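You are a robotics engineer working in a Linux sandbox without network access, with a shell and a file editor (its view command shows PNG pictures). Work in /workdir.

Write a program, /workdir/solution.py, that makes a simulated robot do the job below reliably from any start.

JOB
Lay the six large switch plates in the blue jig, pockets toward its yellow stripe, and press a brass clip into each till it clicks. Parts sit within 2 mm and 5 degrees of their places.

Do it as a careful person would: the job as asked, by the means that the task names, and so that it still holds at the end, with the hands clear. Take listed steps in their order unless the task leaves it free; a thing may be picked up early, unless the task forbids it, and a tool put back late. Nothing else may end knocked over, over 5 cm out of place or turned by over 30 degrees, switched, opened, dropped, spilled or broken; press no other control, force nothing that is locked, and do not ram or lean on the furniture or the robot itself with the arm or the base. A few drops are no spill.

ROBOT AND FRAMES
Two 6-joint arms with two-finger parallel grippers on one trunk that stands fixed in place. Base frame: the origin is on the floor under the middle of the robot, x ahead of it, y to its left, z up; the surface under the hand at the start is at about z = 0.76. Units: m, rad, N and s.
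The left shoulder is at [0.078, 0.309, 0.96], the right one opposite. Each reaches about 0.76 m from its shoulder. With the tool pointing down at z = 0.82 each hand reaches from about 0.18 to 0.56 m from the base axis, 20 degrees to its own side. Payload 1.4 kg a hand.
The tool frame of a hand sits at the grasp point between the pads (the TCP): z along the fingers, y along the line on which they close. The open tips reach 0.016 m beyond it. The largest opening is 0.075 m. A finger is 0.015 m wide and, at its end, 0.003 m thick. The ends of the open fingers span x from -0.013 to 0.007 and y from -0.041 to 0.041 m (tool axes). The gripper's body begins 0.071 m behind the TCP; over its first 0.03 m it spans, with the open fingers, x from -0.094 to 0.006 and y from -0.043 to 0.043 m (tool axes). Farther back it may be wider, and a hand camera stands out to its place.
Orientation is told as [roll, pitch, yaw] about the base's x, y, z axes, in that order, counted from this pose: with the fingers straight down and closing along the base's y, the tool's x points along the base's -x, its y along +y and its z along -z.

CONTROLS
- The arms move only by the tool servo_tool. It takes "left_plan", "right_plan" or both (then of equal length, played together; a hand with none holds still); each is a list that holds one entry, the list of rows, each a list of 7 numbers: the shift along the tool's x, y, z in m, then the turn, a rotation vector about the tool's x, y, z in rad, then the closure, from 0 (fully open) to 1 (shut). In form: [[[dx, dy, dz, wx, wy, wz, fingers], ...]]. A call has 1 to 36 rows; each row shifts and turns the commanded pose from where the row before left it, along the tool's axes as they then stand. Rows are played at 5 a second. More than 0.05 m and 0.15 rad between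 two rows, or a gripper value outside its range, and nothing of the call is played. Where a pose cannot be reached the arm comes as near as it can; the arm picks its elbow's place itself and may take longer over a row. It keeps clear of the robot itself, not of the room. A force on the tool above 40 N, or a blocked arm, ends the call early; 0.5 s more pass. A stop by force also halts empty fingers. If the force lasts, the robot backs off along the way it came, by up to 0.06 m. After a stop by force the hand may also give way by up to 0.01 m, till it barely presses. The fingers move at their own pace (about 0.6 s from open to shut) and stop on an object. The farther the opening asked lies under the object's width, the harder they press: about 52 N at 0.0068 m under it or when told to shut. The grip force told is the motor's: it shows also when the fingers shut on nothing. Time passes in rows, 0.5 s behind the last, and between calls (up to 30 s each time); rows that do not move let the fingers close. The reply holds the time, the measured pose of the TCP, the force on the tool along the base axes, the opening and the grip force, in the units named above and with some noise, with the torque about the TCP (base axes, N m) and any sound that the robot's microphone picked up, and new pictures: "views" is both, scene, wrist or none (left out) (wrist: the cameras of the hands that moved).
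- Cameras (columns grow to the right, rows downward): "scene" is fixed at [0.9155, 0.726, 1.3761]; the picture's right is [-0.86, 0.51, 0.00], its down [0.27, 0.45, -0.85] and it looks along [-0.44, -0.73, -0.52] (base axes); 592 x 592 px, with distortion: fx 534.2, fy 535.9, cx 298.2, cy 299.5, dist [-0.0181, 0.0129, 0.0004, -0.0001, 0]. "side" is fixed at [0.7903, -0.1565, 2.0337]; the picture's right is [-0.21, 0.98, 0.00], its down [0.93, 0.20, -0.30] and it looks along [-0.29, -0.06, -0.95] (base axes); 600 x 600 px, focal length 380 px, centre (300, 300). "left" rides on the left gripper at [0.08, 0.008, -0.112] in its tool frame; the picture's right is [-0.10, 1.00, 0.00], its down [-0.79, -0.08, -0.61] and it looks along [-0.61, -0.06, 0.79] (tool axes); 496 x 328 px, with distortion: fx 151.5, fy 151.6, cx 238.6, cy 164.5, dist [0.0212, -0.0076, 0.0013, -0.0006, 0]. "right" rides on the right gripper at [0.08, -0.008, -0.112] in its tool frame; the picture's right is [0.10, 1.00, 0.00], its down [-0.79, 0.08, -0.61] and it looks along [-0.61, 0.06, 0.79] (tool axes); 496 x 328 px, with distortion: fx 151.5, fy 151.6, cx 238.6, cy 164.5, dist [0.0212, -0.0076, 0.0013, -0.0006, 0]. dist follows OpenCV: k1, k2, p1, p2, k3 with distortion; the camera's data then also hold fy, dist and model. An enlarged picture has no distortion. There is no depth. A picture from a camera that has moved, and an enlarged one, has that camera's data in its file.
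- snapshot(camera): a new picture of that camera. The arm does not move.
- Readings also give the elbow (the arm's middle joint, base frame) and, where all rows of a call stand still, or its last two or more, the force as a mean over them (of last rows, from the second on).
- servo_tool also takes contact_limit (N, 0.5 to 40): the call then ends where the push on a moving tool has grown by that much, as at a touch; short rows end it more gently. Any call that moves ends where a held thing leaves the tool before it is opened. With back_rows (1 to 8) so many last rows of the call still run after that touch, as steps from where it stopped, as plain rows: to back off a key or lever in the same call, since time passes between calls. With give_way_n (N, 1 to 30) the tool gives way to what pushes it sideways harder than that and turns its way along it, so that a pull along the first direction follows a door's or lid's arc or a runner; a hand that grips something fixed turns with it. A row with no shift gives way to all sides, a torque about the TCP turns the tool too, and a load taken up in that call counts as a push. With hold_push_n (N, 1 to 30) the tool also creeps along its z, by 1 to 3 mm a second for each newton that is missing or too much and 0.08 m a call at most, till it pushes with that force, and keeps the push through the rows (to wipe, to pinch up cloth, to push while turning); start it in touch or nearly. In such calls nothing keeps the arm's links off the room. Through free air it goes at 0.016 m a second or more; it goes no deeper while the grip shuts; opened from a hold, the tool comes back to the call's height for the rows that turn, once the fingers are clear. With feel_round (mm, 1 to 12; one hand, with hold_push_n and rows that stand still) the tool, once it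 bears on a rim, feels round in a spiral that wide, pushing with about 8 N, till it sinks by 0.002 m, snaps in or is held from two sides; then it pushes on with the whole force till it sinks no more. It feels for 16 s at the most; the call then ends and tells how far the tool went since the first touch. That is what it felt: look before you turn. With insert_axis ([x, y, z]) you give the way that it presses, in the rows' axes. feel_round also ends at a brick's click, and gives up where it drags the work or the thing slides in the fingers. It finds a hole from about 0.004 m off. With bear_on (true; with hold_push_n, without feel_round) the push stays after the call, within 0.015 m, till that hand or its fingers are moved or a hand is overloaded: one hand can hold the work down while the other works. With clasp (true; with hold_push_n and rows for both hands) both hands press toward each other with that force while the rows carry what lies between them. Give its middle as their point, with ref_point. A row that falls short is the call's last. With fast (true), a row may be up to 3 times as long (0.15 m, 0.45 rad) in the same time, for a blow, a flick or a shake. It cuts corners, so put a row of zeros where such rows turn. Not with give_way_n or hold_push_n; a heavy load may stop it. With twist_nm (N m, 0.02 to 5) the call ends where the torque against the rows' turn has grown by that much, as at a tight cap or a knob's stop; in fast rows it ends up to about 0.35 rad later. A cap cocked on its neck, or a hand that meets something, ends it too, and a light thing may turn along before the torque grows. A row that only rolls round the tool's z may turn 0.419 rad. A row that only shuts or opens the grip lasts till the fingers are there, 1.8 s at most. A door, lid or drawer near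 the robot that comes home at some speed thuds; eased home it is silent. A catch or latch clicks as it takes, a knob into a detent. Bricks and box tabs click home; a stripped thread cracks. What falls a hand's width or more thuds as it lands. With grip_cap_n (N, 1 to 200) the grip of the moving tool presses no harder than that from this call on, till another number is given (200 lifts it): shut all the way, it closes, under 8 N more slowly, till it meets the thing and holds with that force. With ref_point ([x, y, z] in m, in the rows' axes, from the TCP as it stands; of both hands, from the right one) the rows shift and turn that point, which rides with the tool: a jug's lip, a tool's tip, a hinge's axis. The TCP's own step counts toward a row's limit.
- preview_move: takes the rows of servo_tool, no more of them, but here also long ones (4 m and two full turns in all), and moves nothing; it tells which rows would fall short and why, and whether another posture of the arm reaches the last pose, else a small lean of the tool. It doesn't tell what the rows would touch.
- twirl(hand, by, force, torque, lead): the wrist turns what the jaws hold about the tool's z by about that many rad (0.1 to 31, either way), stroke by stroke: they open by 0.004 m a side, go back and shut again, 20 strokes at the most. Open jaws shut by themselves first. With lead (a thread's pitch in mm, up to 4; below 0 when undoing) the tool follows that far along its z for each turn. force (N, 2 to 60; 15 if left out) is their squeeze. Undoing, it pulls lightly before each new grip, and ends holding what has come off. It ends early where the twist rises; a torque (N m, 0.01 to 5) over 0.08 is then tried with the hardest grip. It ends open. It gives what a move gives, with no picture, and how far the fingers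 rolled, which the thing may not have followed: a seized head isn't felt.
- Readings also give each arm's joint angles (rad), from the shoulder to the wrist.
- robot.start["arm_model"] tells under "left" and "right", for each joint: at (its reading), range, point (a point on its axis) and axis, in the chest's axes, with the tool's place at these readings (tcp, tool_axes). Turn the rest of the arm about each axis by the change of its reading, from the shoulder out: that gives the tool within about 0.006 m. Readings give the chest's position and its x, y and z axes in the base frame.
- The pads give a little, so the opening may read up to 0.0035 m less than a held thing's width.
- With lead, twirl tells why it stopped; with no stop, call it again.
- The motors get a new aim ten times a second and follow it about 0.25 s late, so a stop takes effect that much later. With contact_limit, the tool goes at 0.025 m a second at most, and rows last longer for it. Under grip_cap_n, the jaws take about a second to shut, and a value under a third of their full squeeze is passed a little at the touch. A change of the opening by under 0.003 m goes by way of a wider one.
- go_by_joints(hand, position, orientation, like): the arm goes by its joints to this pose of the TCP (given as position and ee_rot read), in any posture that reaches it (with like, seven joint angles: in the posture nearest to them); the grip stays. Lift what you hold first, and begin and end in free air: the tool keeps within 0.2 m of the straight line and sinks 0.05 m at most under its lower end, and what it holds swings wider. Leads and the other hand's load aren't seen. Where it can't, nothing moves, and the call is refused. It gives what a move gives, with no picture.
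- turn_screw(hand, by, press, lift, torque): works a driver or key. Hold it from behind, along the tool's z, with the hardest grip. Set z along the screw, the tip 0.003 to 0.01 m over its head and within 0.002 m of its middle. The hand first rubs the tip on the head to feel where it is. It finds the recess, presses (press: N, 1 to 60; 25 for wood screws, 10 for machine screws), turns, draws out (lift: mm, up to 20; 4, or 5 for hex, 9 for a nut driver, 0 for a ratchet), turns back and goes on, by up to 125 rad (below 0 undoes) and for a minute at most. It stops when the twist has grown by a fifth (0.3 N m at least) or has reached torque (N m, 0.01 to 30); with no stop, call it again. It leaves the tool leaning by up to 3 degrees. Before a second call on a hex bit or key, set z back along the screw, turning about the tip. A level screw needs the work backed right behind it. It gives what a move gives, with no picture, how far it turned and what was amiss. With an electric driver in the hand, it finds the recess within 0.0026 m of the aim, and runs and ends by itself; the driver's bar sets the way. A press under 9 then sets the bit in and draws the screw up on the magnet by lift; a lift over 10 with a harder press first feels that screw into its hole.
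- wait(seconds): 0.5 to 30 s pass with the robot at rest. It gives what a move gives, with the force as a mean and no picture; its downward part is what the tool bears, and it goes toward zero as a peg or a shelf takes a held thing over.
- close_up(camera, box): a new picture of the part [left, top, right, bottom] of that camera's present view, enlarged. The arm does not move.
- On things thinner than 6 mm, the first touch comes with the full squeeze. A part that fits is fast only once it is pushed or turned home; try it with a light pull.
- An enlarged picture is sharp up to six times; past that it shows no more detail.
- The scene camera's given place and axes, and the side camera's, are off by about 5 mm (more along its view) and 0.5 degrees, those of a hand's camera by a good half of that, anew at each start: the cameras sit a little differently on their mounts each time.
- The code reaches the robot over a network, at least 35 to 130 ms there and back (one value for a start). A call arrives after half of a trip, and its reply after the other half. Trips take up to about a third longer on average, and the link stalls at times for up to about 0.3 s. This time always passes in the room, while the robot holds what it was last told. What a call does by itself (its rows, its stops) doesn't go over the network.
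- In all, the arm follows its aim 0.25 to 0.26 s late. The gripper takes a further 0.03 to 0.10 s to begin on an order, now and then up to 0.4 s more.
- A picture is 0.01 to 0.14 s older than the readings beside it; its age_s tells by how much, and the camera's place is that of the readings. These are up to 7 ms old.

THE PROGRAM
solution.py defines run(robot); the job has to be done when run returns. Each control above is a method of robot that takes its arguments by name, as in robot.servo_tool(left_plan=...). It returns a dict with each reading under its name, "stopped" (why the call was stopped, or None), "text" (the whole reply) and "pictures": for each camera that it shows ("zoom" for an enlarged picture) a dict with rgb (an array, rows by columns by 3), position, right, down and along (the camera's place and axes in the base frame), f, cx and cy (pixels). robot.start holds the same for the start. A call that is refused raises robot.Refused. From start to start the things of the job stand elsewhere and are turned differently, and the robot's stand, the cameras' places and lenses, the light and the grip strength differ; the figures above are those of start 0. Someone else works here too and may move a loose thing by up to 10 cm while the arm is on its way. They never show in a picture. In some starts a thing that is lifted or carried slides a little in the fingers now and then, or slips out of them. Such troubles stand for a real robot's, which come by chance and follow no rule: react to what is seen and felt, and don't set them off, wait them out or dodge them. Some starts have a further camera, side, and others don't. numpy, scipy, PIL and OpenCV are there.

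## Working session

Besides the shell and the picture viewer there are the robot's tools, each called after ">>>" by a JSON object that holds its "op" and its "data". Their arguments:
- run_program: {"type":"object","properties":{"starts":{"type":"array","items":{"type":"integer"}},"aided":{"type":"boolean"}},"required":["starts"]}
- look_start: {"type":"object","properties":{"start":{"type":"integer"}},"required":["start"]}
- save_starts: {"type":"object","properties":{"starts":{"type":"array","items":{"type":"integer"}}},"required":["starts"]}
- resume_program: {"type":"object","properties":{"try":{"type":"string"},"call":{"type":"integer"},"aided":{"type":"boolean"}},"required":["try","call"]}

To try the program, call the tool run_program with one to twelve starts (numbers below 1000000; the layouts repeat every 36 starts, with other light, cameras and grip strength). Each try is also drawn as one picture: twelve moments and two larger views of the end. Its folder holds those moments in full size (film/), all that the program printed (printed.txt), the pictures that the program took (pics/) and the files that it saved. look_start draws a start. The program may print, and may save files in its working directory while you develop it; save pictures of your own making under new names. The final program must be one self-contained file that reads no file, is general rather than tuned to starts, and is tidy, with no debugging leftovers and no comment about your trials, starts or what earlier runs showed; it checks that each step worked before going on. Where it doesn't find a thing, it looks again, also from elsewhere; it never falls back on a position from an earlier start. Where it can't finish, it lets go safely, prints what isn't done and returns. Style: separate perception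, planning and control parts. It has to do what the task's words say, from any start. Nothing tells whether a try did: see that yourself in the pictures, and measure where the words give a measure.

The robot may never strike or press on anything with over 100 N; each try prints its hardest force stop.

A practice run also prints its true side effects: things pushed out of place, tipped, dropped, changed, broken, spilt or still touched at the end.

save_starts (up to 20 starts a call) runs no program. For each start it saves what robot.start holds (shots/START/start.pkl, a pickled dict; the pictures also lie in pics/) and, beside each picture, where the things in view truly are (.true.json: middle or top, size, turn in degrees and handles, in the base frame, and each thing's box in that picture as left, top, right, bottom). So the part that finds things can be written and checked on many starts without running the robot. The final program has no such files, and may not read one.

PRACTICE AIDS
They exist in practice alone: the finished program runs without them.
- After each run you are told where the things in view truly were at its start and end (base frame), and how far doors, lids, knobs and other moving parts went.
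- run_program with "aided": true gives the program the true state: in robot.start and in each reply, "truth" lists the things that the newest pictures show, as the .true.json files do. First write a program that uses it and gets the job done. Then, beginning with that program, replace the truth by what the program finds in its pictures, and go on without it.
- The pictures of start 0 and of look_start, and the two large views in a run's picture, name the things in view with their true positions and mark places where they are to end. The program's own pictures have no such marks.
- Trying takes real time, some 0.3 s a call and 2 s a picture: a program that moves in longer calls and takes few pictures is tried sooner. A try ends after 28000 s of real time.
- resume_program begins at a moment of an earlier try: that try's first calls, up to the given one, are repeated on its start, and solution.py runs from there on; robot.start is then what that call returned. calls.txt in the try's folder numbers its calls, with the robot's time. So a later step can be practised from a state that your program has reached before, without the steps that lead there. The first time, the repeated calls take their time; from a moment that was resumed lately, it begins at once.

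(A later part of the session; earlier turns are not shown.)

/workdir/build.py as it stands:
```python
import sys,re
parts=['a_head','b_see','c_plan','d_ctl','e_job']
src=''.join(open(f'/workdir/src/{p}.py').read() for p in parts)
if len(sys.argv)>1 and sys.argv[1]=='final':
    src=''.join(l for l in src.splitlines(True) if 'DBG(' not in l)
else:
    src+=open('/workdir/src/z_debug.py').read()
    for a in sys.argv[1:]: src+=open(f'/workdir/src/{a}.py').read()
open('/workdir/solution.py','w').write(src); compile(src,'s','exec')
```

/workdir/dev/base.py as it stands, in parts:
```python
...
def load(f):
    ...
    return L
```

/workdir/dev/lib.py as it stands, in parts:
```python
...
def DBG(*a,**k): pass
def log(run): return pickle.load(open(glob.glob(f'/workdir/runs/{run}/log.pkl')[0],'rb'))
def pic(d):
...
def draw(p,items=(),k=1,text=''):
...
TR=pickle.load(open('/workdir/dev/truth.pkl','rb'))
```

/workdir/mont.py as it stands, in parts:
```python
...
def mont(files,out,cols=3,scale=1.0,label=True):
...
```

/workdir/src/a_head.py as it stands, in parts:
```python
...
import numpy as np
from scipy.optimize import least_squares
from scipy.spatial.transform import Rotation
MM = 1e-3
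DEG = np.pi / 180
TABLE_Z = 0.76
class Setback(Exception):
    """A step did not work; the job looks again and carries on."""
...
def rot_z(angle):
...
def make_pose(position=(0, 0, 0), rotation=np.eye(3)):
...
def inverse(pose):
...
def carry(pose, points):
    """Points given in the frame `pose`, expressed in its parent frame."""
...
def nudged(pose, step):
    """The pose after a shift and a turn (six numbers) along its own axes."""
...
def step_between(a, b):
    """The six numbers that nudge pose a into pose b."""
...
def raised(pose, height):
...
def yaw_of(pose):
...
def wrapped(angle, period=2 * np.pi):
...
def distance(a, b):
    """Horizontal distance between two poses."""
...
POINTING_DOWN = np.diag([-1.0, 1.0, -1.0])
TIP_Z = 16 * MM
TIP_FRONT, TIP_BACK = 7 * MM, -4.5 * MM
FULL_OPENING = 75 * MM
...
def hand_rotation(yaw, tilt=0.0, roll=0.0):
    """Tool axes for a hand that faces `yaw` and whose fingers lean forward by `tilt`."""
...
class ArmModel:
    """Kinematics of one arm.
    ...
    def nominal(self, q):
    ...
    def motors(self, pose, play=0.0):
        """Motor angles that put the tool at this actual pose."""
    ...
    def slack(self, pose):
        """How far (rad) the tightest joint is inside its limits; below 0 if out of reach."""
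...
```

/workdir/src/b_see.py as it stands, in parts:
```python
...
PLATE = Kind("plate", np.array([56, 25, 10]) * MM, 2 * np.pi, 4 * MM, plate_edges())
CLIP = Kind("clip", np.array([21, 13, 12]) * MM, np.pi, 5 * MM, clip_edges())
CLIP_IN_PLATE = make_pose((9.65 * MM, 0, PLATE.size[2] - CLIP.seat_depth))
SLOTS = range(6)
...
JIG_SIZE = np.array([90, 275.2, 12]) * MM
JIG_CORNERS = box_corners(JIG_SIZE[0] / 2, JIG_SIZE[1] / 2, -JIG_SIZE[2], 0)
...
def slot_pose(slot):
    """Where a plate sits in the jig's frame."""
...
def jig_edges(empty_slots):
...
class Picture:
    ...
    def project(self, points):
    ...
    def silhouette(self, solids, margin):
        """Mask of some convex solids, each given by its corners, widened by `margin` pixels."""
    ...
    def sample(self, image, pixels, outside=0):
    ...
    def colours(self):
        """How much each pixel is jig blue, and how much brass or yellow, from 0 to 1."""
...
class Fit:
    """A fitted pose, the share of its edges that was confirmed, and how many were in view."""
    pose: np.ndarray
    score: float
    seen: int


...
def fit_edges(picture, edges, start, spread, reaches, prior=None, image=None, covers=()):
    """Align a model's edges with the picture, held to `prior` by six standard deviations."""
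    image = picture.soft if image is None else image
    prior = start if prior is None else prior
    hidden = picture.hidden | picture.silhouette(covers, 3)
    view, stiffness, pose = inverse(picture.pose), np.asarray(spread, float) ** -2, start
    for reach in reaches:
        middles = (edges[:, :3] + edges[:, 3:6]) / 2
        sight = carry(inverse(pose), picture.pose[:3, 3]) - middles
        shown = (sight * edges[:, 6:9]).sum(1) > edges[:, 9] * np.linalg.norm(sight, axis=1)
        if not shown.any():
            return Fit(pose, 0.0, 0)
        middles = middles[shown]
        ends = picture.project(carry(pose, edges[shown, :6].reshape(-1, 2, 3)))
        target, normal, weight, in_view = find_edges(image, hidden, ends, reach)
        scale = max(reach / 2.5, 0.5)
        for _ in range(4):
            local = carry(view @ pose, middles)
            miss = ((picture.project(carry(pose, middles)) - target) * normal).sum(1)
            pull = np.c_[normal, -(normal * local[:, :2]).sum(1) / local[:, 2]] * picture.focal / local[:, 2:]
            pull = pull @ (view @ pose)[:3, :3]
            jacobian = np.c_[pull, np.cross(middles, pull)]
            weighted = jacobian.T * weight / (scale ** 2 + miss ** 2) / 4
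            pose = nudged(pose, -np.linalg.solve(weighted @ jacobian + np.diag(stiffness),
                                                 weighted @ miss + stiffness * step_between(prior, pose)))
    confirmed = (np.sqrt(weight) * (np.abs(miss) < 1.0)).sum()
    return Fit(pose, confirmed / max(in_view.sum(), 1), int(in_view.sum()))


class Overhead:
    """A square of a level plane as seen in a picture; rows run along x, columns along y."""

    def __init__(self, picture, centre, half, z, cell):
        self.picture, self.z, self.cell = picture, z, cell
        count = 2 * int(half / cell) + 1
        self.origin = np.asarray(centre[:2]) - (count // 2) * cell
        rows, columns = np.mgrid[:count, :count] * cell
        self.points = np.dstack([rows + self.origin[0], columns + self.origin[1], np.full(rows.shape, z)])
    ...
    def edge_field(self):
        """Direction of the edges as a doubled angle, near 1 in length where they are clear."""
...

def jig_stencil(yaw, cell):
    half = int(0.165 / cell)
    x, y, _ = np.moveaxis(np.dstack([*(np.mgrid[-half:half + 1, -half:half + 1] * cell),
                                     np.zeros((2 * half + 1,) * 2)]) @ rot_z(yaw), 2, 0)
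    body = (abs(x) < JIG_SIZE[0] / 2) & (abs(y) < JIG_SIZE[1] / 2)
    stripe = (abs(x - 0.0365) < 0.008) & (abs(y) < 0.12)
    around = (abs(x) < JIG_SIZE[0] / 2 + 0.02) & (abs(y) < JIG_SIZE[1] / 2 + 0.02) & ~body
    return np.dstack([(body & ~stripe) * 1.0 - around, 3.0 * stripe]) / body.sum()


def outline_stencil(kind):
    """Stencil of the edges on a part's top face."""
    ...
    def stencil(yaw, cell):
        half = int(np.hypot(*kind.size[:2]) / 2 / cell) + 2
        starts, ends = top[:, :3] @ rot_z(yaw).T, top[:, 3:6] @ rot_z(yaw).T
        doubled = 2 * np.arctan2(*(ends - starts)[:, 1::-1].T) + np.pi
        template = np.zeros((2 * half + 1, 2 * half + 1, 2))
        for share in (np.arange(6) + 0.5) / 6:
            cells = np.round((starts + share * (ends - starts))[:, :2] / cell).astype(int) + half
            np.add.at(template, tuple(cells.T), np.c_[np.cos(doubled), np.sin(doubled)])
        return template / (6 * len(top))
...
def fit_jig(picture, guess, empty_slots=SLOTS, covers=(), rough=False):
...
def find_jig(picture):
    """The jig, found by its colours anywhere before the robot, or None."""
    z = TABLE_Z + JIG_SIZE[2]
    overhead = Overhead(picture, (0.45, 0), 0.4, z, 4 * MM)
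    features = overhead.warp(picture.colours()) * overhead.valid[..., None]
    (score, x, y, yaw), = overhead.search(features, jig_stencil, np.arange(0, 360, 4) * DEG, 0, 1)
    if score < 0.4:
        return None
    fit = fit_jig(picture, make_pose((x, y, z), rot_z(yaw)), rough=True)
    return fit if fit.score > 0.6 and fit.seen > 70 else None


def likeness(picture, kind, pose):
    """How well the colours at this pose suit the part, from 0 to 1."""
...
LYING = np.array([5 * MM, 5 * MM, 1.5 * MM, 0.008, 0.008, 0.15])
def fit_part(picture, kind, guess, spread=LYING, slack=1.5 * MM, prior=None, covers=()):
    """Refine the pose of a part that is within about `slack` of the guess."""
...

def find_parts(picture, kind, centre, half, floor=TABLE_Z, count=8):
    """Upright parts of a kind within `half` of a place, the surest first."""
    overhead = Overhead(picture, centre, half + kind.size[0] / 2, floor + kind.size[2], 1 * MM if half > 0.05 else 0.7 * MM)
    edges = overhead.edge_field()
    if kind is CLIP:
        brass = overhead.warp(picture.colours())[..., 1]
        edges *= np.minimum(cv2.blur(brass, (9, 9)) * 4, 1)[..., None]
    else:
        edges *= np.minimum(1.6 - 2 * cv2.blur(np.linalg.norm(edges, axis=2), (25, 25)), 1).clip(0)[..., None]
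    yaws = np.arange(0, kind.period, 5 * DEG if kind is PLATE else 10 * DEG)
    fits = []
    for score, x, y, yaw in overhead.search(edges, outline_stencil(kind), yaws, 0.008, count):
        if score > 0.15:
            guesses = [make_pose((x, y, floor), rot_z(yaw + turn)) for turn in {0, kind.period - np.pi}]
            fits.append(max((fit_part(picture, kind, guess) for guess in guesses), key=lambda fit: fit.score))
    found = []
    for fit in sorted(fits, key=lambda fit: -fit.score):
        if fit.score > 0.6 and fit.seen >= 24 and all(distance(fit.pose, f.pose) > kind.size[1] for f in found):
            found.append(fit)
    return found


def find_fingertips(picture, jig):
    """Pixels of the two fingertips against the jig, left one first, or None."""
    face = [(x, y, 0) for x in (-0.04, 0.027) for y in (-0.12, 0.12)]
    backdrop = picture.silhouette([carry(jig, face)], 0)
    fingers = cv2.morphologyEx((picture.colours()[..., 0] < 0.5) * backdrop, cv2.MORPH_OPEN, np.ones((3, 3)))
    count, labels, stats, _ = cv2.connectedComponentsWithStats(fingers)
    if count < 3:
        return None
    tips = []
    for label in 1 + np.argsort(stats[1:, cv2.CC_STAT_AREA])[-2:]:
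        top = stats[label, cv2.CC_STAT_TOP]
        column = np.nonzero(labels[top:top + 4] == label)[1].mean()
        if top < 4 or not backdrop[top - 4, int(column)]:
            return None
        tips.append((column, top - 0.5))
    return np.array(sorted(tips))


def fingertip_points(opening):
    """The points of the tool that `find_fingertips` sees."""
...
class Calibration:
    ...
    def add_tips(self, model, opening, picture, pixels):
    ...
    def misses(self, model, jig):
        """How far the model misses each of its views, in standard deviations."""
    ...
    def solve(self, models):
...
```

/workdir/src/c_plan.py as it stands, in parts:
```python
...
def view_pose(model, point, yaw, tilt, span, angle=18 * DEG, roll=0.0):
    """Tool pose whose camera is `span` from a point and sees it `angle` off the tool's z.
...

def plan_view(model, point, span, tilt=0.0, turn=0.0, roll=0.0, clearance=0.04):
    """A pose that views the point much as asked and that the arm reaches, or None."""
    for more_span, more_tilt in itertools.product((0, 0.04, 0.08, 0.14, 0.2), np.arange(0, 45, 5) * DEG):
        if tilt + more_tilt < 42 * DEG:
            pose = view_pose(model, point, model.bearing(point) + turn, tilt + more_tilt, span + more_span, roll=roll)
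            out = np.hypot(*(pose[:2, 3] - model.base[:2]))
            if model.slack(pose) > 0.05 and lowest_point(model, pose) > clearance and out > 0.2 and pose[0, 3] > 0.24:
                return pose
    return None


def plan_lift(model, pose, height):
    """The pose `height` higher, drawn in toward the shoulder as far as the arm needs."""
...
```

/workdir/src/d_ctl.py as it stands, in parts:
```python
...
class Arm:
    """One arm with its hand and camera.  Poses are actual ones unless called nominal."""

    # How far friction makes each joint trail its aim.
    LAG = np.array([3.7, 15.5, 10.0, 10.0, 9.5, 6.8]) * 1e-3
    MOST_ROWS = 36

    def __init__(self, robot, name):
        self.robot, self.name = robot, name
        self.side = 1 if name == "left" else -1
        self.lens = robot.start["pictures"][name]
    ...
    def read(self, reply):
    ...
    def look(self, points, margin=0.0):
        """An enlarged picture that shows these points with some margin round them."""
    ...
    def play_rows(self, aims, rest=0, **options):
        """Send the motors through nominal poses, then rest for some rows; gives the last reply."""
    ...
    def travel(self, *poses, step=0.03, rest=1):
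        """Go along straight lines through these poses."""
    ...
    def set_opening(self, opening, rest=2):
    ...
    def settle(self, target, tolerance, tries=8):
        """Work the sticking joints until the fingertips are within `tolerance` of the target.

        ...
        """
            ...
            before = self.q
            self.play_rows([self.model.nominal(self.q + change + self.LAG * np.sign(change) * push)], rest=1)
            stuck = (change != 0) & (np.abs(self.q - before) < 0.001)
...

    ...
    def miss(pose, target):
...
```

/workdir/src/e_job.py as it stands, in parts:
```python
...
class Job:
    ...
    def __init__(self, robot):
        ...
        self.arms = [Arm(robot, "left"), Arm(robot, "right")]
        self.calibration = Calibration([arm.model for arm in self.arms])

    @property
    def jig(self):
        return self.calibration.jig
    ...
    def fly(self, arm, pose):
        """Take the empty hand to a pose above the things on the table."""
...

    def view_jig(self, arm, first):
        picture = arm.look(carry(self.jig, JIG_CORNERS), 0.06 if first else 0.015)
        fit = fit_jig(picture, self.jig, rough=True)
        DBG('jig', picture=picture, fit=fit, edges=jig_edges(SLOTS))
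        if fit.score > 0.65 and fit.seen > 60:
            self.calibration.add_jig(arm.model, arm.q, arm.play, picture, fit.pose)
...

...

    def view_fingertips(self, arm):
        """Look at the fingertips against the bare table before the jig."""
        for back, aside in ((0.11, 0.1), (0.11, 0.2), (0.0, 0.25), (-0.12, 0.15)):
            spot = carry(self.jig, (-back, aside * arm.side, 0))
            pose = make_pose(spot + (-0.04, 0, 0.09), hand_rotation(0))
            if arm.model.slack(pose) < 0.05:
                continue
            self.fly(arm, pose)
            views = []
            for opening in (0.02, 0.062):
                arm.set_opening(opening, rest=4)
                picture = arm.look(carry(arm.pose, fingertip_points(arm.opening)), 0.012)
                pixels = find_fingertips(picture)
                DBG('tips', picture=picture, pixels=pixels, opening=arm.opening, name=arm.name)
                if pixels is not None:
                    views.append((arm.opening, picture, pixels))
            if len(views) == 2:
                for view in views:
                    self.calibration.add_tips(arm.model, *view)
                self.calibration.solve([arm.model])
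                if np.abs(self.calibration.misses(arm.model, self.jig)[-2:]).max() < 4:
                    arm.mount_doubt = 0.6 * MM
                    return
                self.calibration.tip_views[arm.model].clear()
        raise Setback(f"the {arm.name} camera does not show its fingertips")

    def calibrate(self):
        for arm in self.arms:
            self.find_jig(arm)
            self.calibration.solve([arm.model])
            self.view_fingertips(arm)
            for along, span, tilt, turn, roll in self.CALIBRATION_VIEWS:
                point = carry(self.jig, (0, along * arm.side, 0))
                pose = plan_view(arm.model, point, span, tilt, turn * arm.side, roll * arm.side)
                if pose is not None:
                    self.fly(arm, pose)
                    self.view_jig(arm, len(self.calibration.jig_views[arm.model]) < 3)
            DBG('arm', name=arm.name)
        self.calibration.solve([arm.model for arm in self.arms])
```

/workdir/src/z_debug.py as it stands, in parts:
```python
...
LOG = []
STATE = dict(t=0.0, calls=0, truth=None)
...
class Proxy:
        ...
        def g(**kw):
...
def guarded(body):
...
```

```bash
cd /workdir; python3 - <<'E'
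s=open('src/a_head.py').read()
s=s.replace("from scipy.optimize import least_squares","from scipy import fft\nfrom scipy.optimize import least_squares")
open('src/a_head.py','w').write(s)
s=open('src/b_see.py').read()
s=s.replace('''    """A fitted pose, the share of its edges that was confirmed, and how many were in view."""
    pose: np.ndarray
    score: float
    seen: int''','''    """A fitted pose, the share of its edges in view, and the share of those that was confirmed."""
    pose: np.ndarray
    score: float
    seen: float''')
s=s.replace("return Fit(pose, 0.0, 0)","return Fit(pose, 0.0, 0.0)").replace("int(in_view.sum()))","in_view.mean())")
s=s.replace("fit.score > 0.6 and fit.seen > 70","fit.score > 0.7 and fit.seen > 0.5")
a=s.index('class Overhead:'); b=s.index('def jig_stencil')
s=s[:a]+'''def edge_field(image, valid, blur):
    """Direction of an image's edges as a doubled angle, near 1 in length where they are clear."""
    image = cv2.GaussianBlur(image, (0, 0), blur)
    down, across = cv2.Sobel(image, -1, 0, 1) * blur / 8, cv2.Sobel(image, -1, 1, 0) * blur / 8
    dd, da, aa = (down * down).sum(2), (down * across).sum(2), (across * across).sum(2)
    valid = cv2.erode(valid.astype(np.uint8), np.ones((5, 5), np.uint8)) > 0
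    noise = max(0.004, 3 * np.sqrt(np.median((dd + aa)[valid]))) if valid.any() else 1.0
    directions = np.dstack([aa - dd, -2 * da]) * (valid / (dd + aa + noise ** 2))[..., None]
    return cv2.GaussianBlur(directions.astype(np.float32), (0, 0), blur)


class Overhead:
    """A square of a level plane as seen in a picture; rows run along x, columns along y."""

    def __init__(self, picture, centre, half, z, cell):
        self.picture, self.cell = picture, cell
        reach = int(half / cell)
        rows, columns = np.mgrid[-reach:reach + 1, -reach:reach + 1] * cell
        self.points = np.dstack([rows + centre[0], columns + centre[1], np.full(rows.shape, z)])
        self.pixels = picture.project(self.points)
        self.valid = picture.sample(picture.hidden.astype(np.float32), self.pixels, 1) < 0.01

    def warp(self, image):
        return self.picture.sample(image, self.pixels)

    def peaks(self, score, spacing, count):
        """The cells where a score is highest, at least `spacing` apart, with that score."""
        score = score.astype(np.float32)
        for _ in range(count):
            row, column = map(int, np.unravel_index(score.argmax(), score.shape))
            yield (row, column), score[row, column]
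            cv2.circle(score, (column, row), int(spacing / self.cell), -1.0, -1)

    def search(self, features, stencil, yaws, spacing, count):
        """The best matches of a stencil, each as score and pose."""
        size, half = len(features), len(stencil(0, self.cell)) // 2
        padded = (fft.next_fast_len(size + 2 * half, True),) * 2
        spectrum = fft.rfft2(features.astype(np.float32), padded, axes=(0, 1))
        scores = []
        for yaw in yaws:
            template = fft.rfft2(stencil(yaw, self.cell)[::-1, ::-1].astype(np.float32), padded, axes=(0, 1))
            scores.append(fft.irfft2((spectrum * template).sum(2), padded)[half:half + size, half:half + size])
        scores = np.array(scores)
        return [(score, make_pose(self.points[cell], rot_z(yaws[scores[:, cell[0], cell[1]].argmax()])))
                for cell, score in self.peaks(scores.max(0), spacing, count)]


'''+s[b:]
s=s.replace("doubled = 2 * np.arctan2(*(ends - starts)[:, 1::-1].T) + np.pi","doubled = 2 * np.arctan2(*(ends - starts)[:, 1::-1].T)")
s=s.replace('''    (score, x, y, yaw), = overhead.search(features, jig_stencil, np.arange(0, 360, 4) * DEG, 0, 1)''','''    (score, guess), = overhead.search(features, jig_stencil, np.arange(0, 360, 4) * DEG, 0, 1)''')
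s=s.replace("fit_jig(picture, make_pose((x, y, z), rot_z(yaw)), rough=True)","fit_jig(picture, guess, rough=True)")
a=s.index('def find_parts'); b=s.index('def find_fingertips')
s=s[:a]+'''def around(pose, *choices):
    """All poses got by nudging one with up to six lists of steps, one list for each axis."""
    steps = np.array(list(itertools.product(*choices, *[[0.0]] * (6 - len(choices)))))
    changes = np.tile(np.eye(4), (len(steps), 1, 1))
    changes[:, :3, :3], changes[:, :3, 3] = Rotation.from_rotvec(steps[:, 3:]).as_matrix(), steps[:, :3]
    return pose @ changes


def fit_best(picture, kind, guesses, spread=LYING, count=3, covers=()):
    """Fit a part from those few of many guessed poses whose edges suit the picture best."""
    scale = picture.focal * MM / np.linalg.norm(guesses[0, :3, 3] - picture.pose[:3, 3])
    directions = edge_field(picture.soft, picture.hidden == 0, max(0.8, 0.45 * scale))
    turns, places = guesses[:, :3, :3], guesses[:, None, :3, 3]
    starts, ends, normals = (np.einsum("nij,ej->nei", turns, kind.edges[:, i:i + 3]) for i in (0, 3, 6))
    sight = picture.pose[:3, 3] - places - starts
    shown = (sight * normals).sum(2) > kind.edges[:, 9] * np.linalg.norm(sight, axis=2)
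    starts, ends = picture.project(starts + places), picture.project(ends + places)
    doubled = 2 * np.arctan2(*np.moveaxis(ends - starts, 2, 0))
    found = picture.sample(directions, (starts + ends) / 2)
    agreement = (found[..., 0] * np.cos(doubled) + found[..., 1] * np.sin(doubled)) * shown
    scores = agreement.sum(1) / np.sqrt(shown.sum(1) + 10)
    fits, corners = [], np.einsum("nij,ej->nei", turns, kind.corners) + places
    for _ in range(count):
        best = scores.argmax()
        fits.append(fit_part(picture, kind, guesses[best], spread, 1 * MM, covers=covers))
        scores[np.abs(corners - corners[best]).max((1, 2)) < 3 * MM] = -np.inf
    return max(fits, key=lambda fit: fit.score)


def plate_candidates(picture, centre, half, floor):
    overhead = Overhead(picture, centre, half + 0.03, floor + PLATE.size[2], 1 * MM)
    edges = edge_field(overhead.warp(picture.soft), overhead.valid, 0.8)
    calm = np.clip(1.6 - 2 * cv2.blur(np.linalg.norm(edges, axis=2), (25, 25)), 0, 1)
    steps = np.arange(-3, 4) * 1.2 * MM
    for score, pose in overhead.search(edges * calm[..., None], outline_stencil(PLATE), np.arange(0, 360, 5) * DEG, 0.012, 8):
        if score > 0.15:
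            yield around(raised(pose, -PLATE.size[2]), steps, steps, [0], [0], [0], (-0.05, 0, 0.05, np.pi))


def clip_candidates(picture, centre, half, floor):
    overhead = Overhead(picture, centre, half + 0.02, floor + CLIP.size[2] / 2, 1 * MM)
    brass = overhead.warp(picture.colours()[..., 1])
    blobs = cv2.GaussianBlur(brass, (0, 0), 6) - cv2.GaussianBlur(brass, (0, 0), 16)
    steps = np.arange(-5, 6) * MM
    for cell, score in overhead.peaks(blobs, 0.012, 8):
        if score > 0.2:
            start = make_pose((*overhead.points[cell][:2], floor))
            yield around(start, steps, steps, [0], [0], [0], np.arange(0, 180, 10) * DEG)


def find_parts(picture, kind, centre, half, floor=TABLE_Z):
    """Upright parts of a kind within about `half` of a place, the surest first."""
    candidates = plate_candidates if kind is PLATE else clip_candidates
    fits = [fit_best(picture, kind, guesses, count=2) for guesses in candidates(picture, centre, half, floor)]
    found = []
    for fit in sorted(fits, key=lambda fit: -fit.score):
        if fit.score > 0.68 and fit.seen > 0.8 and all(distance(fit.pose, f.pose) > kind.size[1] for f in found):
            found.append(fit)
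    return found


'''+s[b:]
open('src/b_see.py','w').write(s)
E
cat > /tmp/det.py <<'E'
exec(open('/workdir/dev/lib.py').read())
import time
JT=pickle.load(open('dev/jigtrue.pkl','rb'))
ims=[]; st={};t0=time.time();n=0
for run in sys.argv[1:]:
    L=log(run); s=int(run.split('start')[1])%36; e=[e for e in L if e['tag']=='cal'][0]; J=e['jig']
    W=J@inverse(make_pose((*JT[s],0.772)))
    for e in L:
        if e['tag']=='survey':
            p=pic(e['picture']); out=[]; bad=0;n+=1
            for kind,nm in((PLATE,'large'),(CLIP,'brass')):
                tr=[W@make_pose((*t['centre'][:2],0.76),rot_z(t['yaw']*DEG)) for t in TR[s] if nm in t['name']]
                F=find_parts(p,kind,e['point'],0.14); D=st.setdefault(kind.name,dict(tp=[],fp=[],fn=[]))
                for f in F:
                    k=min(tr,key=lambda t:distance(t,f.pose)); ok=distance(k,f.pose)<0.006 and abs(wrapped(yaw_of(f.pose)-yaw_of(k),kind.period))<0.15
                    D['tp' if ok else 'fp'].append((round(f.score,2),round(f.seen,2))); out.append((kind.edges,f.pose)); bad|=not ok
                for k in tr:
                    m=p.silhouette([carry(k,kind.corners)],0)>0
                    if m.any() and not p.hidden[m].any() and abs(k[:2,3]-e['point'][:2]).max()<0.14 and all(distance(k,f.pose)>0.006 for f in F):
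                        f=fit_part(p,kind,k); D['fn'].append((round(f.score,2),round(likeness(p,kind,f.pose),2))); bad=1; out.append((kind.edges,f.pose))
            if bad: ims.append(draw(p,out))
for k,D in st.items(): print(k,len(D['tp']),np.array(sorted(D['tp'])[:8]).tolist(),'fp',np.array(D['fp']).tolist(),'fn',np.array(D['fn']).tolist())
print((time.time()-t0)/n,len(ims))
if ims: mont(ims[:12],'pics/m.png',3,1)
E
python3 /tmp/det.py 010_start8 010_start22 010_start35
cat > /tmp/v.py <<'E'
exec(open('/workdir/dev/lib.py').read())
for s in(4,8,22,35):
    for e in log(f'010_start{s}'):
        if e['tag']=='findjig': f=find_jig(pic(e['picture'])); print(f and (round(f.score,2),round(f.seen,2)),end=' ')
E
python3 /tmp/v.py
```

```text
plate 31 [[0.79, 1.0], [0.85, 1.0], [0.86, 1.0], [0.87, 1.0], [0.88, 0.96], [0.88, 1.0], [0.88, 1.0], [0.88, 1.0]] fp [] fn []
clip 38 [[0.71, 0.83], [0.71, 1.0], [0.75, 1.0], [0.76, 1.0], [0.79, 1.0], [0.79, 1.0], [0.81, 1.0], [0.82, 1.0]] fp [[0.77, 0.93]] fn []
2.3712395707766216 1
(np.float64(0.97), np.float64(0.94)) (np.float64(0.77), np.float64(0.93)) (np.float64(0.92), np.float64(0.98)) (np.float64(0.86), np.float64(0.95)) (np.float64(0.94), np.float64(0.72)) (np.float64(0.93), np.float64(0.99)) (np.float64(0.84), np.float64(1.0)) (np.float64(0.94), np.float64(0.82)) (np.float64(0.87), np.float64(0.91)) (np.float64(0.9), np.float64(0.99)) (np.float64(0.91), np.float64(0.94)) (np.float64(0.76), np.float64(0.99)) 
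```

```bash
cd /workdir; cat >> src/c_plan.py <<'E'


@dataclass(eq=False)
class Part:
    """A loose part where it was last seen, and the grasps that failed on it."""
    kind: Kind
    pose: np.ndarray
    failed: list = field(default_factory=list)


@dataclass
class Grasp:
    """A way to hold a part: the hand faces `quarter` right angles from the part's x axis."""
    kind: Kind
    quarter: int
    tilt: float
    ahead: float
    gap: float = 5 * MM

    @property
    def width(self):
        return self.kind.size[1 - self.quarter % 2]

    @property
    def hold(self):
        """The tool's pose in the part's frame, with the fingertips clear of the seat's rim."""
        upright = 1 - self.tilt / (45 * DEG)
        height = 3.5 * MM + upright * (self.kind.seat_depth - 2.5 * MM)
        corner = rot_z(self.quarter * np.pi / 2) @ (self.ahead - upright * TIP_FRONT, 0, height)
        rotation = hand_rotation(self.quarter * np.pi / 2, self.tilt)
        return make_pose(corner - rotation @ (TIP_FRONT, 0, TIP_Z), rotation)

    def finger_room(self, pose, obstacles):
        """How far the opened fingers stay from the obstacles, with the part at this pose."""
        rim = [(self.ahead + x, side * (self.width / 2 + y), 0) for side in (-1, 1)
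               for x in (-8 * MM, 0, 11 * MM) for y in (0, self.gap + 4 * MM)]
        return room(carry(pose @ make_pose(rotation=rot_z(self.quarter * np.pi / 2)), rim), obstacles)


def room(points, obstacles):
    """Least level distance of points from boxes, each a pose and a size; below 0 inside."""
    gaps = [(np.abs(carry(inverse(pose), points)[..., :2]) - size[:2] / 2).max(-1).min() for pose, size in obstacles]
    return min(gaps, default=1.0)


def backed_off(tool, length):
    return nudged(tool, (0, 0, -length, 0, 0, 0))


HOVER = 0.018


def reaches(model, tool):
    return model.slack(tool) > 0.02 and model.slack(backed_off(tool, HOVER)) > 0


def plan_grasps(model, part, obstacles):
    """For each side of the part, the cost and the best grasp that this arm can make."""
    options = []
    for quarter in range(4):
        length = part.kind.size[quarter % 2]
        choices = []
        for ahead, gap in itertools.product(np.array([0, -1, 1, -2, 2]) * length / 7, (5 * MM, 3 * MM, 2 * MM)):
            grasps = (Grasp(part.kind, quarter, tilt, ahead, gap) for tilt in np.arange(0, 49, 3) * DEG)
            spare = Grasp(part.kind, quarter, 0, ahead, gap).finger_room(part.pose, obstacles)
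            grasp = next((g for g in grasps if reaches(model, part.pose @ g.hold)), None)
            if grasp:
                cost = (grasp.tilt / 0.3) ** 2 + (grasp.tilt > 0) + abs(ahead) / length * 6 + (5 * MM - gap) / (3 * MM)
                cost += 0.5 * (quarter % 2) + max(2 * MM - spare, 0) / (0.5 * MM)
                choices.append((cost + 3 * part.failed.count((model.side, quarter)), grasp))
                if cost < 1:
                    break
        if choices:
            options.append(min(choices, key=lambda choice: choice[0]))
    return options


def plan_carry(model, start, goal, height):
    """Tool poses that lift a held part, take it across level, and end `height` over the goal."""
    turns = [model.motors(pose) for pose in (start, goal)]
    sweep = (turns[1] - turns[0]) @ (1, 0, 0, 0, 0, 1)
    sweep += wrapped(np.arctan2(*goal[1::-1, 1]) - np.arctan2(*start[1::-1, 1]) - sweep)
    unturned = make_pose(goal[:3, 3], rot_z(-sweep) @ goal[:3, :3])
    rest = Rotation.from_matrix(unturned[:3, :3] @ start[:3, :3].T).as_rotvec()
    count = int(max(distance(start, goal) / 0.022, abs(sweep) / 0.12)) + 1
    way = []
    for share in np.linspace(0, 1, count + 1):
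        place = start[:3, 3] + share * (goal[:3, 3] - start[:3, 3])
        rotation = rot_z(share * sweep) @ Rotation.from_rotvec(share * rest).as_matrix() @ start[:3, :3]
        way.append(plan_lift(model, make_pose((*place[:2], goal[2, 3]), rotation), height))
    return way
E
python3 - <<'E'
s=open('/workdir/src/e_job.py').read()
a=s.index('    def view_fingertips'); b=s.index('    def calibrate')
s=s[:a]+'''    def view_fingertips(self, arm):
        """Look at the fingertips with the jig's blue face behind them."""
        for along, back in ((0.04, 0.008), (0.02, 0.0), (0.05, 0.016), (0.0, 0.008)):
            point = carry(self.jig, (-back, along * arm.side, 0))
            poses = [view_pose(arm.model, point, yaw_of(self.jig), tilt, 0.195, 30 * DEG) for tilt in (0, 0.15, 0.3)]
            self.fly(arm, next((pose for pose in poses if arm.model.slack(pose) > 0.02), poses[-1]))
            self.view_jig(arm)
            views = []
            for opening in (0.02, 0.062):
                arm.set_opening(opening, rest=4)
                picture = arm.look(carry(arm.pose, fingertip_points(arm.opening)), 0.012)
                pixels = find_fingertips(picture, self.jig)
                DBG('tips', picture=picture, pixels=pixels, opening=arm.opening, name=arm.name)
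                if pixels is not None:
                    views.append((arm.opening, picture, pixels))
            if len(views) == 2:
                for view in views:
                    self.calibration.add_tips(arm.model, *view)
                self.calibration.solve([arm.model])
                if np.abs(self.calibration.misses(arm.model, self.jig)[-2:]).max() < 4:
                    arm.mount_doubt = 0.4 * MM
                    return
                self.calibration.tip_views[arm.model].clear()
        raise Setback(f"the {arm.name} camera does not show its fingertips")

    def calibrate(self, arm):
        self.find_jig(arm)
        self.calibration.solve([arm.model])
        for number, (along, span, tilt, turn, roll) in enumerate(self.CALIBRATION_VIEWS):
            if number == 3:
                self.view_fingertips(arm)
            point = carry(self.jig, (0, along * arm.side, 0))
            pose = plan_view(arm.model, point, span, tilt, turn * arm.side, roll * arm.side)
            if pose is not None:
                self.fly(arm, pose)
                self.view_jig(arm)

    def obstacles(self, but=None):
        return [(self.jig, JIG_SIZE)] + [(part.pose, part.kind.size) for part in self.loose if part is not but]

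    def sight(self, arm, kind, pose, half=0.02):
        """Look closely at a place; gives the pose of the part that lies nearest to it."""
        view = plan_view(arm.model, pose[:3, 3], 0.21, angle=22 * DEG)
        self.fly(arm, view)
        picture = arm.look([pose[:3, 3]], half + kind.size[0] / 2)
        fits = find_parts(picture, kind, pose[:2, 3], half)
        DBG('sight', picture=picture, fits=[vars(f) for f in fits], kind=kind)
        return min((fit.pose for fit in fits), key=lambda found: distance(found, pose), default=None)

    def pick(self, arm, part, grasp):
        """Take a part off the table; gives its pose in the tool frame."""
        kind, hold = part.kind, grasp.hold
        arm.closure = 1 - (grasp.width + 2 * grasp.gap) / FULL_OPENING
        self.fly(arm, plan_lift(arm.model, backed_off(part.pose @ hold, HOVER), 0.025))
        arm.travel(backed_off(part.pose @ hold, HOVER), step=0.012)
        picture = arm.look(carry(part.pose, kind.corners), 0.008)
        steps = np.arange(-3, 4) * MM
        fit = fit_best(picture, kind, around(part.pose, steps, steps, [0], [0], [0], (-0.06, 0, 0.06)), count=2)
        DBG('hover', picture=picture, fit=fit, kind=kind, was=part.pose)
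        if fit.score < 0.55:
            raise Setback(f"the {kind.name} is not under the hand")
        part.pose = make_pose(fit.pose[:3, 3], rot_z(yaw_of(fit.pose)))
        tool = part.pose @ hold
        lateral = min(grasp.gap / 3, 1.5 * MM)
        arm.settle(backed_off(tool, HOVER), (lateral, lateral, 4 * MM, 0.03, 0.03, 0.02), 4)
        arm.travel(tool, step=0.006)
        if arm.settle(tool, (2 * MM, 2 * MM, 0.9 * MM, 0.02, 0.02, 0.03), 4) > 2.5:
            raise Setback(f"the fingers do not get down beside the {kind.name}")
        held = inverse(arm.pose) @ part.pose
        arm.set_opening(0, rest=3)
        DBG('grip', miss=arm.miss(arm.pose, tool), opening=arm.opening, width=grasp.width)
        if not -4.5 * MM < arm.opening - grasp.width < 1.5 * MM:
            raise Setback(f"the fingers did not close on the {kind.name}")
        return squared(held, grasp.quarter)

    def view_held(self, arm, grasp, held, picture):
        """The held part's pose in the tool frame as a picture shows it."""
        kind, axis = grasp.kind, 1 - grasp.quarter % 2
        spread = np.array([2 * MM, 2 * MM, 1.5 * MM, 0.01, 0.01, 0.01])
        spread[axis], spread[3 + axis] = 0.4 * MM, 0.05
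        fit = fit_part(picture, kind, arm.pose @ held, spread, 1 * MM)
        DBG('held', picture=picture, fit=fit, kind=kind, was=arm.pose @ held)
        return inverse(arm.pose) @ fit.pose
'''
s=s.replace('''    def view_jig(self, arm, first):
        picture = arm.look(carry(self.jig, JIG_CORNERS), 0.06 if first else 0.015)''','''    def view_jig(self, arm):
        known = len(self.calibration.jig_views[arm.model]) > 2
        picture = arm.look(carry(self.jig, JIG_CORNERS), 0.015 if known else 0.05)''')
s=s.replace("fit.score > 0.65 and fit.seen > 60","fit.score > 0.8 and fit.seen > 0.4")
s=s.replace("for arm in self.arms])\n\n    @property","for arm in self.arms])\n        self.loose = []\n\n    @property")
open('/workdir/src/e_job.py','w').write(s)
s=open('/workdir/src/c_plan.py').read()
s=s.replace("roll=0.0, clearance=0.04):","roll=0.0, angle=18 * DEG, clearance=0.04):").replace("span + more_span, roll=roll)","span + more_span, angle, roll)")
s=s.replace('''def plan_carry(''','''def squared(held, quarter):
    """A part's pose in the tool frame once the closing fingers have centred and squared it."""
    across = held[:3, 1 - quarter % 2]
    turn = Rotation.from_rotvec(np.cross(across * np.sign(across[1]), (0, 1, 0))).as_matrix()
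    return make_pose(held[:3, 3] * (1, 0, 1), turn @ held[:3, :3])


def plan_carry(''')
open('/workdir/src/c_plan.py','w').write(s)
s=open('/workdir/src/d_ctl.py').read()
s=s.replace("change + self.LAG * np.sign(change) * push","change + self.BREAKAWAY * np.sign(change) * push")
s=s.replace("    MOST_ROWS = 36","    BREAKAWAY = np.array([4.5, 17.0, 9.0, 8.0, 8.0, 5.8]) * 1e-3\n    MOST_ROWS = 36")
s=s.replace("# How far friction makes each joint trail its aim.","# How far friction makes each joint trail its aim, and the lead that gets it to take a small step.")
open('/workdir/src/d_ctl.py','w').write(s)
E
cat > src/x2.py <<'E'

def resync(arm, pose):
    t = arm.model.nominal(arm.model.motors(pose))
    r = arm.robot.go_by_joints(hand=arm.name, position=t[:3, 3].tolist(), orientation=Rotation.from_matrix(t[:3, :3] @ POINTING_DOWN).as_euler('xyz').tolist()); arm.read(r); arm.aim = t
def body(robot):
    job = Job(robot); arm = job.arms[1]; job.calibrate(arm); m = arm.model
    print([round(float(abs(x).max()), 1) for x in job.calibration.misses(m, job.jig)])
    for t in STATE['truth']:
        if 'large' in t['name'] or 'brass' in t['name']:
            job.loose.append(Part(PLATE if 'large' in t['name'] else CLIP, make_pose((*t['centre'][:2], TABLE_Z), rot_z(t['yaw'] * DEG))))
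    rng = np.random.default_rng(0)
    seat = job.jig @ slot_pose(0)
    for kind in (PLATE, CLIP):
        opts = [(c + distance(p.pose, seat), i, p, g) for i, p in enumerate(job.loose) if p.kind is kind for c, g in plan_grasps(m, p, job.obstacles(p)) if reaches(m, seat @ g.hold)]
        if not opts: print('none'); return
        c, _, part, grasp = min(opts, key=lambda o: o[:2]); print(kind.name, 'q', grasp.quarter, 'tilt %.2f ahead %.3f' % (grasp.tilt, grasp.ahead), part.pose[:2, 3])
        found = job.sight(arm, kind, part.pose)
        if abs(wrapped(yaw_of(found) - yaw_of(part.pose))) > 2: found = found @ make_pose(rotation=rot_z(np.pi))
        part.pose = found
        held = job.pick(arm, part, grasp); job.loose.remove(part)
        arm.travel(*plan_carry(m, arm.pose, seat @ inverse(held), 0.024))
        def measure():
            nonlocal held, seat
            pic = arm.look(carry(seat, kind.corners), 0.035 if kind is PLATE else 0.02)
            held = job.view_held(arm, grasp, held, pic)
            cover = [carry(arm.pose @ held, kind.corners)]
            if kind is PLATE:
                fit = fit_edges(pic, jig_edges(SLOTS), job.jig, [1.5 * MM] * 3 + [0.005] * 3, (4, 2.5, 1.5, 1.2), covers=cover); seat = fit.pose @ slot_pose(0)
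                DBG('jig', picture=pic, fit=fit, edges=jig_edges(SLOTS))
            else:
                fit = fit_part(pic, PLATE, job.jig @ slot_pose(0), [1.5 * MM] * 3 + [0.005, 0.005, 0.015], covers=cover); seat = fit.pose @ CLIP_IN_PLATE
                DBG('hover', picture=pic, fit=fit, kind=PLATE)
            return step_between(seat, arm.pose @ held) * 1e3
        def depth(): return step_between(seat, arm.pose @ held)[2] * 1e3
        D = kind.seat_depth; out = []
        for trial in range(12):
            method = ('straight', 'tilt', 'feel')[trial % 3]
            def tool(x=0, y=0, z=0, rx=0, ry=0): return nudged(seat, (x, y, z, rx, ry, 0)) @ inverse(held)
            try:
                arm.travel(tool(z=D + 0.005), step=0.008); measure()
                off = np.zeros(2) if method == 'straight' else rng.choice([-1, 1], 2) * rng.uniform(0.8, 2, 2) * MM
                n = STATE['calls']
                if method == 'straight':
                    arm.settle(tool(z=D + 0.003), np.array([0.4, 0.4, 1.2, 12, 12, 5]) * 1e-3, 8); e0 = measure()
                    arm.travel(tool(z=-0.001), step=0.002); txt = ''
                elif method == 'feel':
                    arm.settle(tool(*off, z=D + 0.002), np.array([0.7, 0.7, 1.2, 12, 12, 6]) * 1e-3, 3); e0 = step_between(seat, arm.pose @ held) * 1e3
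                    r = arm.play_rows([], 3, hold_push_n=8, feel_round=4, insert_axis=[float(v) for v in arm.pose[:3, :3].T @ (0, 0, -1)]); txt = r['text'].split('\nt:')[0][:0] + ' '.join(l for l in r['text'].split('\n') if not l.startswith(('left', 'right', 'chest', 't:')))
                else:
                    rx, ry = (0.11, -0.055) if kind is PLATE else (0.14, -0.10)
                    hx, hy = kind.size[:2] / 2; lowc = np.array([-hx, -hy, 0])
                    def tl(x, y, z, s):
                        P = nudged(seat, (0, 0, 0, rx * s, ry * s, 0)); P[:3, 3] += carry(seat, lowc + (x + off[0], y + off[1], z)) - carry(P, lowc); return P @ inverse(held)
                    arm.travel(tl(3 * MM, 3 * MM, D + 2 * MM, 1), step=0.006); e0 = np.r_[off * 1e3, 0, 0, 0, 0]
                    arm.travel(tl(3 * MM, 3 * MM, D - 3.5 * MM, 1), tl(-4 * MM, -4 * MM, D - 3.5 * MM, 1), tl(-4 * MM, -4 * MM, D - 3.5 * MM, 0.5), tl(-4 * MM, -4 * MM, D - 4 * MM, 0), tl(-1 * MM, -1 * MM, -1 * MM, 0), step=0.002); txt = ''
                f = LOG[-1]['r'][arm.name + '_force']; snd = [l for l in LOG[-1]['r']['text'].split('\n') if 'sound' in l or 'click' in l]
                d = depth(); e1 = measure()
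                print(method[:2], STATE['calls'] - n, e0[[0, 1, 5]].round(1), '-> %.1f' % d, e1.round(1), np.round(f), snd or '', txt[:150])
                if snd: break
                arm.travel(raised(arm.pose, 0.009), step=0.004)
                if method == 'feel': resync(arm, raised(arm.pose, 0.004))
            except Setback as e: print(method, e); resync(arm, raised(arm.pose, 0.01))
        if not snd:
            arm.travel(tool(z=D + 0.005), step=0.008); measure(); arm.settle(tool(z=D + 0.002), np.array([0.4, 0.4, 1.2, 12, 12, 5]) * 1e-3, 8)
            for push in ((8,) if kind is PLATE else (8, 14, 20, 26, 30)):
                r = arm.play_rows([], 6, hold_push_n=push, **({'feel_round': 4} if push == 8 else {}))
                print(push, '%.1f' % depth(), r[arm.name + '_force'], [l[:150] for l in r['text'].split('\n') if not l.startswith(('left', 'right', 'chest', 't:'))])
        arm.set_opening(grasp.width + 0.007); arm.aim = m.nominal(arm.q); arm.travel(raised(arm.pose, 0.025), step=0.006); resync(arm, raised(arm.pose, 0.02))
        pic = arm.look(carry(seat, PLATE.corners), 0.02); fit = fit_part(pic, kind, seat); DBG('hover', picture=pic, fit=fit, kind=kind); print('left at', (step_between(seat, fit.pose) * 1e3).round(1), '%.2f' % fit.score)
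        seat = job.jig @ slot_pose(0) @ CLIP_IN_PLATE
run = guarded(body)
E
python3 build.py x2; cat > /tmp/v.py <<'E'
exec(open('/workdir/dev/lib.py').read())
import time
JT=pickle.load(open('dev/jigtrue.pkl','rb')); m=ArmModel(-1,np.eye(4)); t0=time.time()
for s in range(36):
    P=[Part(PLATE if 'large' in t['name'] else CLIP, make_pose((*t['centre'][:2], TABLE_Z), rot_z(t['yaw'] * DEG))) for t in TR[s] if 'large' in t['name'] or 'brass' in t['name']]
    if s not in (0,8,14,22,25,35,18,10,28,30): continue
    J=make_pose((*JT[s],0.772)); o=[]
    for k in(PLATE,CLIP):
        c=[(round(c,1),g.quarter,round(g.tilt,2)) for p in P if p.kind is k and np.hypot(p.pose[0,3]-.06,p.pose[1,3]+.3)<0.65 for c,g in plan_grasps(m,p,[(J,JIG_SIZE)]) if reaches(m,J@slot_pose(0)@g.hold)]
        o.append(np.array(min(c)).tolist() if c else None)
    print(s,o)
print(time.time()-t0)
E
python3 /tmp/v.py
```

```text
0 [[0.0, 0.0, 0.0], [4.0, 0.0, 0.52]]
8 [[0.0, 0.0, 0.0], [4.7, 0.0, 0.58]]
10 [[0.0, 0.0, 0.0], [0.0, 0.0, 0.0]]
14 [[0.0, 0.0, 0.0], [0.0, 0.0, 0.0]]
18 [[0.0, 0.0, 0.0], [0.0, 0.0, 0.0]]
22 [[0.0, 0.0, 0.0], [0.0, 0.0, 0.0]]
25 [[0.0, 0.0, 0.0], [0.0, 0.0, 0.0]]
28 [[0.0, 0.0, 0.0], [0.0, 0.0, 0.0]]
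30 [[0.0, 0.0, 0.0], [0.5, 3.0, 0.0]]
35 [[0.0, 0.0, 0.0], [0.5, 3.0, 0.0]]
13.493452548980713
```

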